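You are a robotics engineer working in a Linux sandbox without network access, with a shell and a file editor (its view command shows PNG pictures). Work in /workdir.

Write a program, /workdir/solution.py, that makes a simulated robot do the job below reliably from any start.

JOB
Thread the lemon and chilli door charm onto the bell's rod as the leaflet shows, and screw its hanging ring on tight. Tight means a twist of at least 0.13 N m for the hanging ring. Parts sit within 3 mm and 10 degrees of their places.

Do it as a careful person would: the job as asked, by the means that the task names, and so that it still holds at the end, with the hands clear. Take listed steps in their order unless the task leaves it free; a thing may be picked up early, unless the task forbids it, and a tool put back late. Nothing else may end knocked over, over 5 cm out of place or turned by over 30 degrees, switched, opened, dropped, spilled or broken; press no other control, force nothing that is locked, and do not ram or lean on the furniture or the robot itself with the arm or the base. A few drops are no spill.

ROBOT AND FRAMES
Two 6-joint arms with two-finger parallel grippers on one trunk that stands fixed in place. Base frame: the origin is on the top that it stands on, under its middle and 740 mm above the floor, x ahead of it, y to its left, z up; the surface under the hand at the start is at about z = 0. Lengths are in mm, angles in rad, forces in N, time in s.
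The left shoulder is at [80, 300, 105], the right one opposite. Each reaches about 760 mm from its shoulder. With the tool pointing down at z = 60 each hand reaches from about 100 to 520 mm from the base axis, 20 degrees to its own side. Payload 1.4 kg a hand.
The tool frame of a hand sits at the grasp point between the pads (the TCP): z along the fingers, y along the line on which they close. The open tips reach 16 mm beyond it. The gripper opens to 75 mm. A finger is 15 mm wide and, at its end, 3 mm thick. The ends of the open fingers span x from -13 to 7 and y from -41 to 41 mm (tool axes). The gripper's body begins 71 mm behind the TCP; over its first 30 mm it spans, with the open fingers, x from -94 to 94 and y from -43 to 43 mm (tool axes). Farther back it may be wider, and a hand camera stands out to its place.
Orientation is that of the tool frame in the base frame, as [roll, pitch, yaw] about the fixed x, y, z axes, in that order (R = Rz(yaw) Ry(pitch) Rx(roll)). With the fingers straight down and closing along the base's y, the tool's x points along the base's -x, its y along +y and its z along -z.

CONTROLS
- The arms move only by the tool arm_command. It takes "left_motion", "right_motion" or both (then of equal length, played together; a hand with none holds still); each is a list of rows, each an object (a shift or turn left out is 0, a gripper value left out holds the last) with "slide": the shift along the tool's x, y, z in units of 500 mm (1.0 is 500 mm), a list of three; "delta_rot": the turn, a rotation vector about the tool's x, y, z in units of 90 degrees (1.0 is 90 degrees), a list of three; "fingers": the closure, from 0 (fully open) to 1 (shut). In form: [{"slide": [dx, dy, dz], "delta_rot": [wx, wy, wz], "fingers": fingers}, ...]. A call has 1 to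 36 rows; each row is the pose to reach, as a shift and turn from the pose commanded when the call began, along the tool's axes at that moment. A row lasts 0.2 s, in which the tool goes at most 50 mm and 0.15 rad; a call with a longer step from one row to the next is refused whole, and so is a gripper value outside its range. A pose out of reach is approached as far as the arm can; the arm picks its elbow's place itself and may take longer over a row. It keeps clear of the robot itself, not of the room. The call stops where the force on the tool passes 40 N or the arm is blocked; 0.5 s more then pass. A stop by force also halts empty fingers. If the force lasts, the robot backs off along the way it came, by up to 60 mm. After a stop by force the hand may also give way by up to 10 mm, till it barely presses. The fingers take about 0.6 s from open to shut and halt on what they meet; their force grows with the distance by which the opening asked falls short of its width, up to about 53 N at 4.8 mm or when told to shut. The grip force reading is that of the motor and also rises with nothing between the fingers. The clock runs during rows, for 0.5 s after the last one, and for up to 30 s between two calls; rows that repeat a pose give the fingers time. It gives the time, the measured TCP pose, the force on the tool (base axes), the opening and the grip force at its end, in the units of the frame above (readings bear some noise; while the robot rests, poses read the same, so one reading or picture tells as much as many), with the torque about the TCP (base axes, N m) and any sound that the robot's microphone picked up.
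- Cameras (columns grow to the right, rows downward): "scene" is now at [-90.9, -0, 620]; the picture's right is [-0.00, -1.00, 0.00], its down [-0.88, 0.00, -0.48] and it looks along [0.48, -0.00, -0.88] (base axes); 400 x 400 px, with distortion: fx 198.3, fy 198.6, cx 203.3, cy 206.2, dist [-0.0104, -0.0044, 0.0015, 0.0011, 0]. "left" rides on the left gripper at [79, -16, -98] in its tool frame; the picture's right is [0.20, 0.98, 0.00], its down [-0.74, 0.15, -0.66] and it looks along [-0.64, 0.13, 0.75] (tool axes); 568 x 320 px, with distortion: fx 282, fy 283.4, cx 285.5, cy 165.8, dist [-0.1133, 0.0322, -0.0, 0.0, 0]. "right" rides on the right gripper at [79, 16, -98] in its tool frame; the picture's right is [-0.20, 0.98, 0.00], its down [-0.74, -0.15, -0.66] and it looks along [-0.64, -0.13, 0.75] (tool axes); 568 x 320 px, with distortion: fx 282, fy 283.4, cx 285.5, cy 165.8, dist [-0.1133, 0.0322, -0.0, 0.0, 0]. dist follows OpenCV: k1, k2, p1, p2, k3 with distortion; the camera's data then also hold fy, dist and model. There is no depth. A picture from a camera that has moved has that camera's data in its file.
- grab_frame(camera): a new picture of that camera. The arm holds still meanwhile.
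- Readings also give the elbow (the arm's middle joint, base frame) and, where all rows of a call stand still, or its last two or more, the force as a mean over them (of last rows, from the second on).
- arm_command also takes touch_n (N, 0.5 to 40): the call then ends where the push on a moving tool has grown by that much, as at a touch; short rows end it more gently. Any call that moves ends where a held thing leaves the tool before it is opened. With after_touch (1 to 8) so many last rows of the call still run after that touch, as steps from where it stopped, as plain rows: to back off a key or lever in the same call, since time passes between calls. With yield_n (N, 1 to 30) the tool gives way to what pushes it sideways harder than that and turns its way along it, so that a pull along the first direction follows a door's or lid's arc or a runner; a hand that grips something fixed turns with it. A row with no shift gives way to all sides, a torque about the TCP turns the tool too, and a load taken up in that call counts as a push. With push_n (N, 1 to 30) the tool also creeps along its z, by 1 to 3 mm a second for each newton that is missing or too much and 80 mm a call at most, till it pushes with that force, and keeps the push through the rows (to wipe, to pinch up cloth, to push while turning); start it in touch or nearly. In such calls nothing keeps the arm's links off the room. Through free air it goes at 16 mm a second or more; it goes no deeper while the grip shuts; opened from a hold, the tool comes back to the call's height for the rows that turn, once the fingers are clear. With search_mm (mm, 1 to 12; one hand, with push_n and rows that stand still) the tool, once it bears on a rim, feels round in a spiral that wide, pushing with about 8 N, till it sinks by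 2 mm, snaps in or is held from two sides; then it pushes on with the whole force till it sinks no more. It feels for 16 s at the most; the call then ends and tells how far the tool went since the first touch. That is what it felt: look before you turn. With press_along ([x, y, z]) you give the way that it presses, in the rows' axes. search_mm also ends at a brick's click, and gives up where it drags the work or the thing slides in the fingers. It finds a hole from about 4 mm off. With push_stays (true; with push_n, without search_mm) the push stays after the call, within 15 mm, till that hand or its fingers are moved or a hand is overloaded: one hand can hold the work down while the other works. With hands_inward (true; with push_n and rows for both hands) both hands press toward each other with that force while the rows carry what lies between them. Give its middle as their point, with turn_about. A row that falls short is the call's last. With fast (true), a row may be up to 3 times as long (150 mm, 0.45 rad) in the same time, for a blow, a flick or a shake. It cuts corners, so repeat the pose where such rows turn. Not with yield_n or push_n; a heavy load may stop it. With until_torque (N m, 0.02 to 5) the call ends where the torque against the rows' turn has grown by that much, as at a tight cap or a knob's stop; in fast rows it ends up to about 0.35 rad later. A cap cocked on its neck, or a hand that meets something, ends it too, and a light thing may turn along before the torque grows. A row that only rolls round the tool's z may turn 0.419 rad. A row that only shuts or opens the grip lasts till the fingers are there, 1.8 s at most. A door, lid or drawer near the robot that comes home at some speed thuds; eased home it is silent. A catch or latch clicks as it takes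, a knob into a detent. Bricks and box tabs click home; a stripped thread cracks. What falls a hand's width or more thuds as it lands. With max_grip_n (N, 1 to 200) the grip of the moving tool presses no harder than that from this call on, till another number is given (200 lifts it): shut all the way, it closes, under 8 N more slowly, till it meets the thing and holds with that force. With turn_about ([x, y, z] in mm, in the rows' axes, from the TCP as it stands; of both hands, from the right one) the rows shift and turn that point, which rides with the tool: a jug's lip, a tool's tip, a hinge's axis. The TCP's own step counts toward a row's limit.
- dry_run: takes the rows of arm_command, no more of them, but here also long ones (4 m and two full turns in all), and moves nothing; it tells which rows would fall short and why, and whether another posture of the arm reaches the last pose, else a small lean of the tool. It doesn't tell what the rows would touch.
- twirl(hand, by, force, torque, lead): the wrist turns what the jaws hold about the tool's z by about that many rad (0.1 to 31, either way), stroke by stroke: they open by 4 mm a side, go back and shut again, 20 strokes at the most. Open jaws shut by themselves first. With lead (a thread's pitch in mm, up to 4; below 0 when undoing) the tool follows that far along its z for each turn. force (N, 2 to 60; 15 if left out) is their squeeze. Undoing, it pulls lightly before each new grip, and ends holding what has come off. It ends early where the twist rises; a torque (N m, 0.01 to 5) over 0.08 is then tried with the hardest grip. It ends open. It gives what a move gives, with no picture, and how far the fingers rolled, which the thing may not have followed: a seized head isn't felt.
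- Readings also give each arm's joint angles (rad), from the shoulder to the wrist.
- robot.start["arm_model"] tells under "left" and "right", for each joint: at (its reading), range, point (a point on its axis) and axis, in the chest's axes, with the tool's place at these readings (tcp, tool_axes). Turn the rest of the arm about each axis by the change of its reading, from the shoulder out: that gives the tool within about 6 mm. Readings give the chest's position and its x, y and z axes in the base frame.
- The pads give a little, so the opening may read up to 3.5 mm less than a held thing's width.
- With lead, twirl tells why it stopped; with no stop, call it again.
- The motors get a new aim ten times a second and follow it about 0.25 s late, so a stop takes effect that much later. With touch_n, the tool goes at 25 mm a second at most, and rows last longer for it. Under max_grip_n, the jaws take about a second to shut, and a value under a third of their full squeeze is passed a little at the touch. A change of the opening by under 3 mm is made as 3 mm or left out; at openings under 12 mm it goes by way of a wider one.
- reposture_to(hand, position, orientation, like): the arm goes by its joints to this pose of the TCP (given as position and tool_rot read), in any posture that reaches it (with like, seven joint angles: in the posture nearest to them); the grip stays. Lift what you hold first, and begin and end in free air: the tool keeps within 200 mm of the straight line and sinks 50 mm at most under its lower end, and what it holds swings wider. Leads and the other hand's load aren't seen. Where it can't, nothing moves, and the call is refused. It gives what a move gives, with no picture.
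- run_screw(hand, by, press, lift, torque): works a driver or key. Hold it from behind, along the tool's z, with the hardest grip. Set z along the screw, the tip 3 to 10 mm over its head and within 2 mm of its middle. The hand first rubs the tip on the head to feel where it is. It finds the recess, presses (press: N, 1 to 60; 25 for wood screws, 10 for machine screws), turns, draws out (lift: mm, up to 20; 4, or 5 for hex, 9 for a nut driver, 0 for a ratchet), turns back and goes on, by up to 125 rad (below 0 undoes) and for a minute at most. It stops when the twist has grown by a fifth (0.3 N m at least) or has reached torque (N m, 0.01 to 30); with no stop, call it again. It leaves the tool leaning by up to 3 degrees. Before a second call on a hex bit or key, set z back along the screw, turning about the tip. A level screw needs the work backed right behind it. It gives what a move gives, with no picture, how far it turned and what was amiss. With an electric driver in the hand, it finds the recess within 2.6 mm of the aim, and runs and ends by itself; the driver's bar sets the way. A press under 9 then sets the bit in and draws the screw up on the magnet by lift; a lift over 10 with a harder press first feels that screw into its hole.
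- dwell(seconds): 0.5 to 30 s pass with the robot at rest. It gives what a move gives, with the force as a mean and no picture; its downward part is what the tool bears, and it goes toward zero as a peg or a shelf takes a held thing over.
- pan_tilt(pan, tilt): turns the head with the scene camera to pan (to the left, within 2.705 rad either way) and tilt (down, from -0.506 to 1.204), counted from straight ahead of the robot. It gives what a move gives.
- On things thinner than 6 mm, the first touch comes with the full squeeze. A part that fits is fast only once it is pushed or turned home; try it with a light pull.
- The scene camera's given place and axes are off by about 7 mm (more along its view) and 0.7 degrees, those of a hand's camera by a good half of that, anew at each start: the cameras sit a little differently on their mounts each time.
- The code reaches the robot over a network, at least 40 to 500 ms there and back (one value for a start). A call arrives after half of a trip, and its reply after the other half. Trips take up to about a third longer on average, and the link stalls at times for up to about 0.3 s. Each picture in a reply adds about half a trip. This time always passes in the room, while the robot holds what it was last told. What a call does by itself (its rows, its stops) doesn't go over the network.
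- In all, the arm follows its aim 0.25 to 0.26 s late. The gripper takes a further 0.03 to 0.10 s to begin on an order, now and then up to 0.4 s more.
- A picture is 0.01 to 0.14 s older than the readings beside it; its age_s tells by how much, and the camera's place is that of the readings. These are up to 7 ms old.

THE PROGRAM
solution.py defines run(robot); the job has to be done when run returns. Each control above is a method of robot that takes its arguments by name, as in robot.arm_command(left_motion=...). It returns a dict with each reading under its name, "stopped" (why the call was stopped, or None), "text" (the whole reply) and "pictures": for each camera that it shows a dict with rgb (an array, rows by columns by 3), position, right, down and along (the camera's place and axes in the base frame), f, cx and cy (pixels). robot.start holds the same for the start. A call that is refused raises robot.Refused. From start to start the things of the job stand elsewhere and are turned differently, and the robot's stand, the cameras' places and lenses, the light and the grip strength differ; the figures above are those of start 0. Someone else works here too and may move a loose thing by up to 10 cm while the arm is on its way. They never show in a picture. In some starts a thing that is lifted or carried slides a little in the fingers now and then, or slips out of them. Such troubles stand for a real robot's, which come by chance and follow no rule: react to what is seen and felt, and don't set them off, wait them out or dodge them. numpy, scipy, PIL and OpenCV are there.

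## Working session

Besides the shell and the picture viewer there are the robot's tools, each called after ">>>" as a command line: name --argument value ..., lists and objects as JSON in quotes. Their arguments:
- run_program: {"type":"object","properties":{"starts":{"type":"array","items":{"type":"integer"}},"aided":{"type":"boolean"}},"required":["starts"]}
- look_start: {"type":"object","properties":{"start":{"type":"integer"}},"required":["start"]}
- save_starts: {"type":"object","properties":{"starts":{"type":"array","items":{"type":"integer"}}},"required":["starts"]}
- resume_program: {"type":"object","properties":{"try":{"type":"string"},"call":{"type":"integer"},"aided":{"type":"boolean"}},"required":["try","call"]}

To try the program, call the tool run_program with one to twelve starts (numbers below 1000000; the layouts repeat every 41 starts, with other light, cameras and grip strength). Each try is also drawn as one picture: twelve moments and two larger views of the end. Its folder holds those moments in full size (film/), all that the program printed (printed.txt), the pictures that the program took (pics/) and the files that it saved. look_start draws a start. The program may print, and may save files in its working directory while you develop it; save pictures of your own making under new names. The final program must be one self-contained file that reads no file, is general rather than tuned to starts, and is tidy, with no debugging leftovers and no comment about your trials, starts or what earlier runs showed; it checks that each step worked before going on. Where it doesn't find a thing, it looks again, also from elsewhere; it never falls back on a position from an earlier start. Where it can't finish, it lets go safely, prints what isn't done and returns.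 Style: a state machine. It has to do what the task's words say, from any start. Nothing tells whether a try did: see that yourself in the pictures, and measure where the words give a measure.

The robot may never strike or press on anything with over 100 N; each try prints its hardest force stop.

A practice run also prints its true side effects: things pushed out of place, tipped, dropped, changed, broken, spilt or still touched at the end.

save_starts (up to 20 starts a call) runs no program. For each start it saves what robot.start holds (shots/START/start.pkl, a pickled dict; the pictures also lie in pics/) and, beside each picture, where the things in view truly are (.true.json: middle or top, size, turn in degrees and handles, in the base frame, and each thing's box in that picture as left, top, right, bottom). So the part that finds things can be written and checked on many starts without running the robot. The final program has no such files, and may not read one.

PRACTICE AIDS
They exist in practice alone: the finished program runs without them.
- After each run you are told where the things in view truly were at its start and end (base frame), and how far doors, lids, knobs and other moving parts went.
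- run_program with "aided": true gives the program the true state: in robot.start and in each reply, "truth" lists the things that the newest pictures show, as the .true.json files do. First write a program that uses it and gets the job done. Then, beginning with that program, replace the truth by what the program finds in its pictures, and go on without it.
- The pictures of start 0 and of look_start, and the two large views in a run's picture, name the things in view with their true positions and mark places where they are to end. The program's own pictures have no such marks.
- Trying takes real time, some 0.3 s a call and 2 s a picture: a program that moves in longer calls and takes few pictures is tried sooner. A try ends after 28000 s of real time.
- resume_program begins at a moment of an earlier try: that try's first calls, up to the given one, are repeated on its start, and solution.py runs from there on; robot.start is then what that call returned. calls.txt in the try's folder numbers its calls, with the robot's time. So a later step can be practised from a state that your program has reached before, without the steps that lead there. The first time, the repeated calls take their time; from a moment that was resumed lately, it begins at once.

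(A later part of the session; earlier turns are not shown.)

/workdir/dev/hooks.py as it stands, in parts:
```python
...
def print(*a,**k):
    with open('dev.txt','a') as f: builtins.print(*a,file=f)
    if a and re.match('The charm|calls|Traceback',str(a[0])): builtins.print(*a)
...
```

```bash
cd /workdir; ls runs/051_start390/film runs/051_start390/pics | tail -8; tail -3 runs/051_start390/calls.txt | cut -c1-300; python -c "
import cv2,numpy as np,glob
ims=[]
for k in range(390,402):
    im=cv2.imread(sorted(glob.glob(f'runs/051_start{k}/film/*s.png'))[-1]); h,w=im.shape[:2]; im=cv2.resize(im[int(.15*h):int(.65*h),int(.1*w):int(.9*w)],(400,250),interpolation=cv2.INTER_CUBIC); cv2.putText(im,str(k),(5,20),0,.6,(0,0,255),2); ims.append(im)
print(h,w); cv2.imwrite('dev/v.png',np.vstack([np.hstack(ims[i:i+4]) for i in(0,4,8)]))"
```

```text
754_right.json
754_right.png
762_right.json
762_right.png
764_right.json
764_right.png
766_right.json
766_right.png
705 1481.6 s grab_frame
706 1483.8 s arm_command
707 1490.3 s arm_command
400 640
```

View /workdir/dev/v.png

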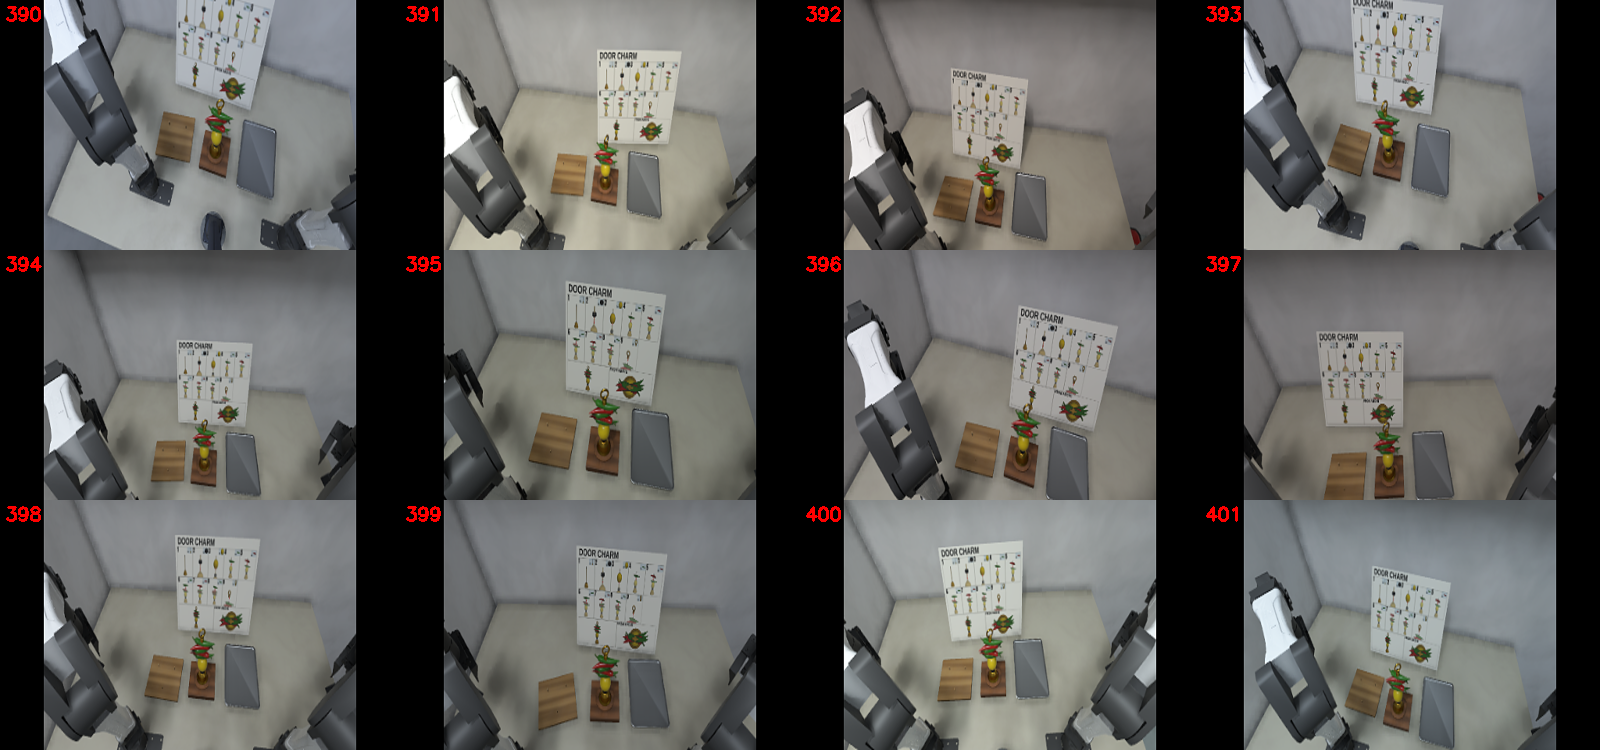

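>>> run_program --starts '[402,403,404,405,406,407,408,409,410,411,412,413]'

```text
start 402: the program ran to its end; ended at 1495 s after 700 calls; force stops 0; side effects: none; picture: runs/052_start402/film.png
truly, at the start (base frame, mm): coal bead middle [231.0, 184.0, 18.0], turned -44.0 degrees; resin lemon middle [288.0, 288.0, 35.0], turned 100.0 degrees; resin chilli middle [242.0, -158.0, 11.0], turned -84.0 degrees; resin chilli middle [371.0, -159.0, 11.0], turned -95.0 degrees; resin chilli middle [281.0, -161.0, 11.0], turned 86.0 degrees; resin chilli middle [328.0, -159.0, 11.0], turned -86.0 degrees; resin chilli middle [410.0, -161.0, 11.0], turned 94.0 degrees; hanging ring middle [308.0, 183.0, 16.0], turned -143.0 degrees; lemon board middle [295.0, 252.0, 12.0], turned -83.0 degrees; chilli tray middle [326.0, -160.0, 6.0], turned -90.0 degrees; charm leaflet middle [564.0, 85.0, 133.0], turned -89.0 degrees; bell rod middle [286.0, 40.0, 114.0], turned -90.0 degrees; threading block middle [286.0, 40.0, 14.0], turned -90.0 degrees
truly, at the end (base frame, mm): resin lemon middle [286.0, 40.0, 101.0], turned -1.0 degrees; resin chilli middle [287.0, 36.0, 133.0], turned -92.0 degrees; resin chilli middle [283.0, 43.0, 175.0], turned 93.0 degrees; resin chilli middle [288.0, 36.0, 161.0], turned -77.0 degrees; resin chilli middle [284.0, 43.0, 147.0], turned 79.0 degrees; resin chilli middle [286.0, 36.0, 189.0], turned -102.0 degrees; hanging ring middle [286.0, 39.0, 217.0], turned 23.0 degrees; lemon board middle [295.0, 252.0, 12.0], turned -83.0 degrees; chilli tray middle [326.0, -160.0, 6.0], turned -90.0 degrees
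PICK: the green chilli is not where it lay
The charm is threaded and its ring is tight.

start 403: the program ran to its end; ended at 1567 s after 724 calls; force stops 0; side effects: none; picture: runs/052_start403/film.png
truly, at the start (base frame, mm): coal bead middle [286.0, 182.0, 18.0], turned 107.0 degrees; resin lemon middle [295.0, 259.0, 35.0], turned 126.0 degrees; resin chilli middle [194.0, -242.0, 7.0], turned 107.0 degrees; resin chilli middle [371.0, -159.0, 11.0], turned -95.0 degrees; resin chilli middle [281.0, -161.0, 11.0], turned 86.0 degrees; resin chilli middle [328.0, -159.0, 11.0], turned -86.0 degrees; resin chilli middle [410.0, -161.0, 11.0], turned 94.0 degrees; hanging ring middle [242.0, 187.0, 16.0], turned -19.0 degrees; lemon board middle [296.0, 240.0, 12.0], turned -90.0 degrees; chilli tray middle [326.0, -160.0, 6.0], turned -90.0 degrees; charm leaflet middle [591.0, 134.0, 133.0], turned -86.0 degrees; bell rod middle [286.0, 40.0, 114.0], turned -90.0 degrees; threading block middle [286.0, 40.0, 14.0], turned -90.0 degrees
truly, at the end (base frame, mm): resin lemon middle [285.0, 40.0, 101.0], turned 63.0 degrees; resin chilli middle [286.0, 35.0, 189.0], turned -100.0 degrees; resin chilli middle [283.0, 43.0, 175.0], turned 95.0 degrees; resin chilli middle [288.0, 37.0, 161.0], turned -76.0 degrees; resin chilli middle [284.0, 44.0, 147.0], turned 80.0 degrees; resin chilli middle [287.0, 36.0, 133.0], turned -87.0 degrees; hanging ring middle [285.0, 39.0, 217.0], turned -77.0 degrees; lemon board middle [296.0, 240.0, 12.0], turned -90.0 degrees; chilli tray middle [326.0, -160.0, 6.0], turned -90.0 degrees
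PICK: the red chilli is not where it lay
The charm is threaded and its ring is tight.

start 404: the program ran to its end; ended at 1507 s after 667 calls; force stops 0; side effects: none; picture: runs/052_start404/film.png
truly, at the start (base frame, mm): coal bead middle [323.0, 131.0, 18.0], turned -1.0 degrees; resin lemon middle [285.0, 215.0, 35.0], turned -86.0 degrees; resin chilli middle [120.0, -203.0, 7.0], turned -72.0 degrees; resin chilli middle [321.0, -209.0, 11.0], turned -95.0 degrees; resin chilli middle [181.0, -244.0, 11.0], turned -82.0 degrees; resin chilli middle [278.0, -209.0, 11.0], turned -86.0 degrees; resin chilli middle [360.0, -211.0, 11.0], turned 94.0 degrees; hanging ring middle [212.0, 245.0, 16.0], turned -44.0 degrees; chilli tray middle [276.0, -210.0, 6.0], turned -90.0 degrees; lemon board middle [253.0, 172.0, 12.0], turned -86.0 degrees; charm leaflet middle [543.0, 70.0, 133.0], turned -92.0 degrees; bell rod middle [236.0, -10.0, 114.0], turned -90.0 degrees; threading block middle [236.0, -10.0, 14.0], turned -90.0 degrees
truly, at the end (base frame, mm): resin lemon middle [237.0, -10.0, 101.0], turned 145.0 degrees; resin chilli middle [240.0, -13.0, 161.0], turned -76.0 degrees; resin chilli middle [235.0, -6.0, 175.0], turned 94.0 degrees; resin chilli middle [238.0, -14.0, 189.0], turned -102.0 degrees; resin chilli middle [236.0, -6.0, 147.0], turned 80.0 degrees; resin chilli middle [239.0, -14.0, 133.0], turned -89.0 degrees; hanging ring middle [237.0, -10.0, 217.0], turned -76.0 degrees; chilli tray middle [276.0, -210.0, 6.0], turned -90.0 degrees; lemon board middle [253.0, 173.0, 12.0], turned -86.0 degrees
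LAY_DOWN: the right arm was stopped: stopped in row 8 (right hand): the held thing left the tool; the commanded pose is now the measured one
The charm is threaded and its ring is tight.

start 405: the program ran to its end; ended at 1691 s after 684 calls; force stops 0; side effects: none; picture: runs/052_start405/film.png
truly, at the start (base frame, mm): coal bead middle [203.0, 218.0, 18.0], turned 117.0 degrees; resin lemon middle [308.0, 222.0, 35.0], turned 49.0 degrees; resin chilli middle [122.0, -172.0, 7.0], turned -78.0 degrees; resin chilli middle [321.0, -159.0, 11.0], turned -95.0 degrees; resin chilli middle [231.0, -161.0, 11.0], turned 86.0 degrees; resin chilli middle [278.0, -159.0, 11.0], turned -86.0 degrees; resin chilli middle [360.0, -161.0, 11.0], turned 94.0 degrees; hanging ring middle [325.0, 333.0, 9.0], turned 11.0 degrees; lemon board middle [240.0, 250.0, 12.0], turned -92.0 degrees; chilli tray middle [276.0, -160.0, 6.0], turned -90.0 degrees; charm leaflet middle [529.0, -25.0, 133.0], turned -91.0 degrees; bell rod middle [236.0, 40.0, 114.0], turned -90.0 degrees; threading block middle [236.0, 40.0, 14.0], turned -90.0 degrees
truly, at the end (base frame, mm): coal bead middle [236.0, 41.0, 68.0], turned 29.0 degrees; resin lemon middle [236.0, 41.0, 101.0], turned 23.0 degrees; resin chilli middle [239.0, 38.0, 161.0], turned -78.0 degrees; resin chilli middle [235.0, 44.0, 175.0], turned 94.0 degrees; resin chilli middle [238.0, 37.0, 133.0], turned -91.0 degrees; resin chilli middle [235.0, 45.0, 147.0], turned 78.0 degrees; resin chilli middle [238.0, 37.0, 189.0], turned -101.0 degrees; hanging ring middle [236.0, 41.0, 217.0], turned -75.0 degrees; lemon board middle [240.0, 250.0, 12.0], turned -92.0 degrees; chilli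 tray middle [276.0, -160.0, 6.0], turned -90.0 degrees
The charm is threaded and its ring is tight.

start 406: the program ran to its end; ended at 1262 s after 620 calls; force stops 0; side effects: none; picture: runs/052_start406/film.png
truly, at the start (base frame, mm): coal bead middle [387.0, 91.0, 10.0], turned 177.0 degrees; resin lemon middle [299.0, 128.0, 35.0], turned -94.0 degrees; resin chilli middle [165.0, -212.0, 7.0], turned 103.0 degrees; resin chilli middle [371.0, -209.0, 11.0], turned -95.0 degrees; resin chilli middle [246.0, -228.0, 11.0], turned -73.0 degrees; resin chilli middle [328.0, -209.0, 11.0], turned -86.0 degrees; resin chilli middle [410.0, -211.0, 11.0], turned 94.0 degrees; hanging ring middle [309.0, 267.0, 16.0], turned -4.0 degrees; chilli tray middle [326.0, -210.0, 6.0], turned -90.0 degrees; lemon board middle [305.0, 193.0, 12.0], turned -74.0 degrees; charm leaflet middle [591.0, -49.0, 133.0], turned -94.0 degrees; bell rod middle [286.0, -10.0, 114.0], turned -90.0 degrees; threading block middle [286.0, -10.0, 14.0], turned -90.0 degrees
truly, at the end (base frame, mm): resin lemon middle [286.0, -10.0, 101.0], turned -72.0 degrees; resin chilli middle [288.0, -14.0, 189.0], turned -101.0 degrees; resin chilli middle [285.0, -7.0, 175.0], turned 96.0 degrees; resin chilli middle [289.0, -14.0, 133.0], turned -89.0 degrees; resin chilli middle [285.0, -6.0, 147.0], turned 80.0 degrees; resin chilli middle [290.0, -13.0, 161.0], turned -75.0 degrees; hanging ring middle [286.0, -11.0, 217.0], turned -52.0 degrees; chilli tray middle [326.0, -210.0, 6.0], turned -90.0 degrees; lemon board middle [305.0, 193.0, 12.0], turned -74.0 degrees
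The charm is threaded and its ring is tight.

start 407: the program ran to its end; ended at 1594 s after 692 calls; force stops 0; side effects: none; picture: runs/052_start407/film.png
truly, at the start (base frame, mm): coal bead middle [377.0, 185.0, 11.0], turned -45.0 degrees; resin lemon middle [281.0, 197.0, 35.0], turned 111.0 degrees; resin chilli middle [242.0, -158.0, 11.0], turned -84.0 degrees; resin chilli middle [371.0, -159.0, 11.0], turned -95.0 degrees; resin chilli middle [281.0, -161.0, 11.0], turned 86.0 degrees; resin chilli middle [328.0, -159.0, 11.0], turned -86.0 degrees; resin chilli middle [410.0, -161.0, 11.0], turned 94.0 degrees; hanging ring middle [221.0, 175.0, 16.0], turned 138.0 degrees; lemon board middle [276.0, 252.0, 12.0], turned -80.0 degrees; chilli tray middle [326.0, -160.0, 6.0], turned -90.0 degrees; bell rod middle [286.0, 40.0, 114.0], turned -90.0 degrees; threading block middle [286.0, 40.0, 14.0], turned -90.0 degrees; charm leaflet middle [610.0, -46.0, 133.0], turned -89.0 degrees
truly, at the end (base frame, mm): resin lemon middle [286.0, 41.0, 101.0], turned 86.0 degrees; resin chilli middle [287.0, 37.0, 189.0], turned -100.0 degrees; resin chilli middle [284.0, 44.0, 175.0], turned 95.0 degrees; resin chilli middle [288.0, 37.0, 133.0], turned -90.0 degrees; resin chilli middle [285.0, 45.0, 147.0], turned 80.0 degrees; resin chilli middle [289.0, 38.0, 161.0], turned -75.0 degrees; hanging ring middle [287.0, 41.0, 217.0], turned -72.0 degrees; lemon board middle [276.0, 252.0, 12.0], turned -80.0 degrees; chilli tray middle [326.0, -160.0, 6.0], turned -90.0 degrees
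PICK: the left arm was stopped: stopped in row 7 (left hand): the held thing left the tool; the commanded pose is now the measured one
FIND: the lemon could not be measured
The charm is threaded and its ring is tight.

start 408: the program ran to its end; ended at 1710 s after 703 calls; force stops 0; side effects: none; picture: runs/052_start408/film.png
truly, at the start (base frame, mm): coal bead middle [216.0, 120.0, 10.0], turned -32.0 degrees; resin lemon middle [348.0, 190.0, 35.0], turned 48.0 degrees; resin chilli middle [242.0, -208.0, 11.0], turned -84.0 degrees; resin chilli middle [371.0, -209.0, 11.0], turned -95.0 degrees; resin chilli middle [281.0, -211.0, 11.0], turned 86.0 degrees; resin chilli middle [328.0, -209.0, 11.0], turned -86.0 degrees; resin chilli middle [410.0, -211.0, 11.0], turned 94.0 degrees; hanging ring middle [212.0, 186.0, 9.0], turned 170.0 degrees; chilli tray middle [326.0, -210.0, 6.0], turned -90.0 degrees; lemon board middle [297.0, 218.0, 12.0], turned -86.0 degrees; charm leaflet middle [580.0, -46.0, 133.0], turned -92.0 degrees; bell rod middle [286.0, -10.0, 114.0], turned -90.0 degrees; threading block middle [286.0, -10.0, 14.0], turned -90.0 degrees
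truly, at the end (base frame, mm): resin lemon middle [287.0, -10.0, 101.0], turned 1.0 degrees; resin chilli middle [290.0, -13.0, 161.0], turned -74.0 degrees; resin chilli middle [286.0, -6.0, 147.0], turned 81.0 degrees; resin chilli middle [289.0, -13.0, 133.0], turned -87.0 degrees; resin chilli middle [285.0, -6.0, 175.0], turned 97.0 degrees; resin chilli middle [288.0, -13.0, 189.0], turned -101.0 degrees; hanging ring middle [287.0, -10.0, 217.0], turned 99.0 degrees; lemon board middle [298.0, 218.0, 12.0], turned -86.0 degrees; chilli tray middle [325.0, -210.0, 6.0], turned -90.0 degrees
PICK: the fingers did not close on the red chilli
PICK: the fingers did not close on the hanging ring
The charm is threaded and its ring is tight.

start 409: the program ran to its end; ended at 1453 s after 660 calls; force stops 0; side effects: none; picture: runs/052_start409/film.png
truly, at the start (base frame, mm): coal bead middle [223.0, 331.0, 11.0], turned 165.0 degrees; resin lemon middle [168.0, 247.0, 35.0], turned -121.0 degrees; resin chilli middle [192.0, -158.0, 11.0], turned -84.0 degrees; resin chilli middle [321.0, -159.0, 11.0], turned -95.0 degrees; resin chilli middle [231.0, -161.0, 11.0], turned 86.0 degrees; resin chilli middle [278.0, -159.0, 11.0], turned -86.0 degrees; resin chilli middle [360.0, -161.0, 11.0], turned 94.0 degrees; hanging ring middle [332.0, 149.0, 6.0], turned 115.0 degrees; lemon board middle [236.0, 238.0, 12.0], turned -87.0 degrees; chilli tray middle [276.0, -160.0, 6.0], turned -90.0 degrees; charm leaflet middle [516.0, -35.0, 133.0], turned -89.0 degrees; bell rod middle [236.0, 40.0, 114.0], turned -90.0 degrees; threading block middle [236.0, 40.0, 14.0], turned -90.0 degrees
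truly, at the end (base frame, mm): coal bead middle [236.0, 41.0, 68.0], turned 7.0 degrees; resin lemon middle [236.0, 41.0, 101.0], turned -87.0 degrees; resin chilli middle [238.0, 37.0, 133.0], turned -92.0 degrees; resin chilli middle [234.0, 45.0, 175.0], turned 94.0 degrees; resin chilli middle [237.0, 37.0, 189.0], turned -102.0 degrees; resin chilli middle [235.0, 45.0, 147.0], turned 78.0 degrees; resin chilli middle [239.0, 38.0, 161.0], turned -77.0 degrees; hanging ring middle [236.0, 41.0, 217.0], turned -45.0 degrees; lemon board middle [236.0, 238.0, 12.0], turned -87.0 degrees; chilli tray middle [276.0, -160.0, 6.0], turned -90.0 degrees
The charm is threaded and its ring is tight.

start 410: the program ran to its end; ended at 1362 s after 668 calls; force stops 0; side effects: none; picture: runs/052_start410/film.png
truly, at the start (base frame, mm): coal bead middle [378.0, 241.0, 10.0], turned 75.0 degrees; resin lemon middle [250.0, 259.0, 35.0], turned 50.0 degrees; resin chilli middle [192.0, -208.0, 11.0], turned -84.0 degrees; resin chilli middle [321.0, -209.0, 11.0], turned -95.0 degrees; resin chilli middle [133.0, -206.0, 7.0], turned -76.0 degrees; resin chilli middle [278.0, -209.0, 11.0], turned -86.0 degrees; resin chilli middle [360.0, -211.0, 11.0], turned 94.0 degrees; hanging ring middle [338.0, 200.0, 8.0], turned 179.0 degrees; chilli tray middle [276.0, -210.0, 6.0], turned -90.0 degrees; lemon board middle [246.0, 190.0, 12.0], turned -90.0 degrees; charm leaflet middle [529.0, 34.0, 133.0], turned -86.0 degrees; bell rod middle [236.0, -10.0, 114.0], turned -90.0 degrees; threading block middle [236.0, -10.0, 14.0], turned -90.0 degrees
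truly, at the end (base frame, mm): resin lemon middle [237.0, -10.0, 101.0], turned -46.0 degrees; resin chilli middle [239.0, -12.0, 161.0], turned -73.0 degrees; resin chilli middle [234.0, -6.0, 175.0], turned 98.0 degrees; resin chilli middle [238.0, -13.0, 189.0], turned -99.0 degrees; resin chilli middle [235.0, -5.0, 147.0], turned 82.0 degrees; resin chilli middle [239.0, -13.0, 133.0], turned -86.0 degrees; hanging ring middle [236.0, -9.0, 217.0], turned -57.0 degrees; chilli tray middle [277.0, -210.0, 6.0], turned -90.0 degrees; lemon board middle [246.0, 190.0, 12.0], turned -90.0 degrees
PICK: the right arm was stopped: stopped in row 8 (right hand): the held thing left the tool; the commanded pose is now the measured one
The charm is threaded and its ring is tight.

start 411: the program ran to its end; ended at 1385 s after 639 calls; force stops 0; side effects: none; picture: runs/052_start411/film.png
truly, at the start (base frame, mm): coal bead middle [340.0, 339.0, 18.0], turned -5.0 degrees; resin lemon middle [277.0, 304.0, 35.0], turned 74.0 degrees; resin chilli middle [242.0, -108.0, 11.0], turned -84.0 degrees; resin chilli middle [371.0, -109.0, 11.0], turned -95.0 degrees; resin chilli middle [173.0, -214.0, 7.0], turned -61.0 degrees; resin chilli middle [328.0, -109.0, 11.0], turned -86.0 degrees; resin chilli middle [410.0, -111.0, 11.0], turned 94.0 degrees; hanging ring middle [252.0, 211.0, 16.0], turned 88.0 degrees; lemon board middle [273.0, 294.0, 12.0], turned -92.0 degrees; chilli tray middle [326.0, -110.0, 6.0], turned -90.0 degrees; charm leaflet middle [604.0, 154.0, 133.0], turned -88.0 degrees; bell rod middle [286.0, 90.0, 114.0], turned -90.0 degrees; threading block middle [286.0, 90.0, 14.0], turned -90.0 degrees
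truly, at the end (base frame, mm): resin lemon middle [287.0, 90.0, 101.0], turned 2.0 degrees; resin chilli middle [290.0, 86.0, 161.0], turned -77.0 degrees; resin chilli middle [285.0, 93.0, 175.0], turned 93.0 degrees; resin chilli middle [288.0, 85.0, 189.0], turned -101.0 degrees; resin chilli middle [286.0, 93.0, 147.0], turned 79.0 degrees; resin chilli middle [289.0, 86.0, 133.0], turned -92.0 degrees; hanging ring middle [287.0, 90.0, 217.0], turned -70.0 degrees; lemon board middle [273.0, 294.0, 12.0], turned -92.0 degrees; chilli tray middle [327.0, -110.0, 6.0], turned -90.0 degrees; bell rod middle [287.0, 90.0, 114.0], turned -89.0 degrees; threading block middle [286.0, 90.0, 14.0], turned -90.0 degrees
FIND: the green chilli could not be measured
The charm is threaded and its ring is tight.

start 412: the program ran to its end; ended at 1843 s after 725 calls; force stops 0; side effects: none; picture: runs/052_start412/film.png
truly, at the start (base frame, mm): coal bead middle [312.0, 365.0, 18.0], turned -23.0 degrees; resin lemon middle [179.0, 467.0, 24.0], turned 15.0 degrees; resin chilli middle [121.0, -115.0, 7.0], turned -128.0 degrees; resin chilli middle [321.0, -109.0, 11.0], turned -95.0 degrees; resin chilli middle [231.0, -111.0, 11.0], turned 86.0 degrees; resin chilli middle [278.0, -109.0, 11.0], turned -86.0 degrees; resin chilli middle [360.0, -111.0, 11.0], turned 94.0 degrees; hanging ring middle [189.0, 207.0, 15.0], turned 62.0 degrees; lemon board middle [246.0, 290.0, 12.0], turned -90.0 degrees; charm leaflet middle [527.0, 126.0, 133.0], turned -92.0 degrees; chilli tray middle [276.0, -110.0, 6.0], turned -90.0 degrees; bell rod middle [236.0, 90.0, 114.0], turned -90.0 degrees; threading block middle [236.0, 90.0,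 14.0], turned -90.0 degrees
truly, at the end (base frame, mm): coal bead middle [236.0, 91.0, 68.0], turned -7.0 degrees; resin lemon middle [237.0, 92.0, 101.0], turned 111.0 degrees; resin chilli middle [239.0, 88.0, 133.0], turned -89.0 degrees; resin chilli middle [234.0, 95.0, 175.0], turned 96.0 degrees; resin chilli middle [239.0, 88.0, 161.0], turned -76.0 degrees; resin chilli middle [235.0, 96.0, 147.0], turned 80.0 degrees; resin chilli middle [238.0, 87.0, 189.0], turned -100.0 degrees; hanging ring middle [236.0, 91.0, 217.0], turned -64.0 degrees; lemon board middle [246.0, 295.0, 12.0], turned -91.0 degrees; bell rod middle [236.0, 91.0, 114.0], turned -90.0 degrees; threading block middle [236.0, 90.0, 14.0], turned -90.0 degrees; chilli tray middle [276.0, -110.0, 6.0], turned -90.0 degrees
PICK: the left arm was stopped: stopped in row 8 (left hand): the held thing left the tool; the commanded pose is now the measured one
FIND: the lemon could not be measured
The charm is threaded and its ring is tight.

start 413: the program ran to its end; ended at 1755 s after 731 calls; force stops 0; side effects: none; picture: runs/052_start413/film.png
truly, at the start (base frame, mm): coal bead middle [32.0, 125.0, 18.0], turned 58.0 degrees; resin lemon middle [158.0, 153.0, 35.0], turned 145.0 degrees; resin chilli middle [306.0, -270.0, 7.0], turned -52.0 degrees; resin chilli middle [445.0, -133.0, 11.0], turned -50.0 degrees; resin chilli middle [384.0, -198.0, 11.0], turned 131.0 degrees; resin chilli middle [415.0, -163.0, 11.0], turned -41.0 degrees; resin chilli middle [475.0, -107.0, 11.0], turned 139.0 degrees; hanging ring middle [122.0, 43.0, 16.0], turned -15.0 degrees; chilli tray middle [414.0, -165.0, 6.0], turned -45.0 degrees; charm leaflet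 middle [508.0, 118.0, 133.0], turned -40.0 degrees; bell rod middle [245.0, -52.0, 114.0], turned -45.0 degrees; threading block middle [245.0, -52.0, 14.0], turned -45.0 degrees; lemon board middle [110.0, 96.0, 12.0], turned -45.0 degrees
truly, at the end (base frame, mm): coal bead middle [245.0, -51.0, 68.0], turned -123.0 degrees; resin lemon middle [245.0, -52.0, 101.0], turned 66.0 degrees; resin chilli middle [250.0, -52.0, 161.0], turned -31.0 degrees; resin chilli middle [242.0, -50.0, 147.0], turned 122.0 degrees; resin chilli middle [249.0, -53.0, 133.0], turned -47.0 degrees; resin chilli middle [242.0, -51.0, 175.0], turned 139.0 degrees; resin chilli middle [249.0, -54.0, 189.0], turned -56.0 degrees; hanging ring middle [245.0, -52.0, 217.0], turned -51.0 degrees; chilli tray middle [414.0, -165.0, 6.0], turned -45.0 degrees
PICK: the coal bead is not where it lay
PICK: the coal bead is not where it lay
The charm is threaded and its ring is tight.
```

```bash
cd /workdir; cmp solution.py runs/052_start413/solution.py && echo same; python -c "
import cv2,numpy as np,glob
ims=[]
for k in range(402,414):
    im=cv2.imread(sorted(glob.glob(f'runs/052_start{k}/film/*s.png'))[-1]); h,w=im.shape[:2]; im=cv2.resize(im[int(.2*h):int(.72*h),int(.2*w):int(.8*w)],(384,208),interpolation=cv2.INTER_CUBIC); cv2.putText(im,str(k),(5,20),0,.6,(0,0,255),2); ims.append(im)
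cv2.imwrite('dev/v.png',np.vstack([np.hstack(ims[i:i+4]) for i in(0,4,8)]))"
```

```text
same
```

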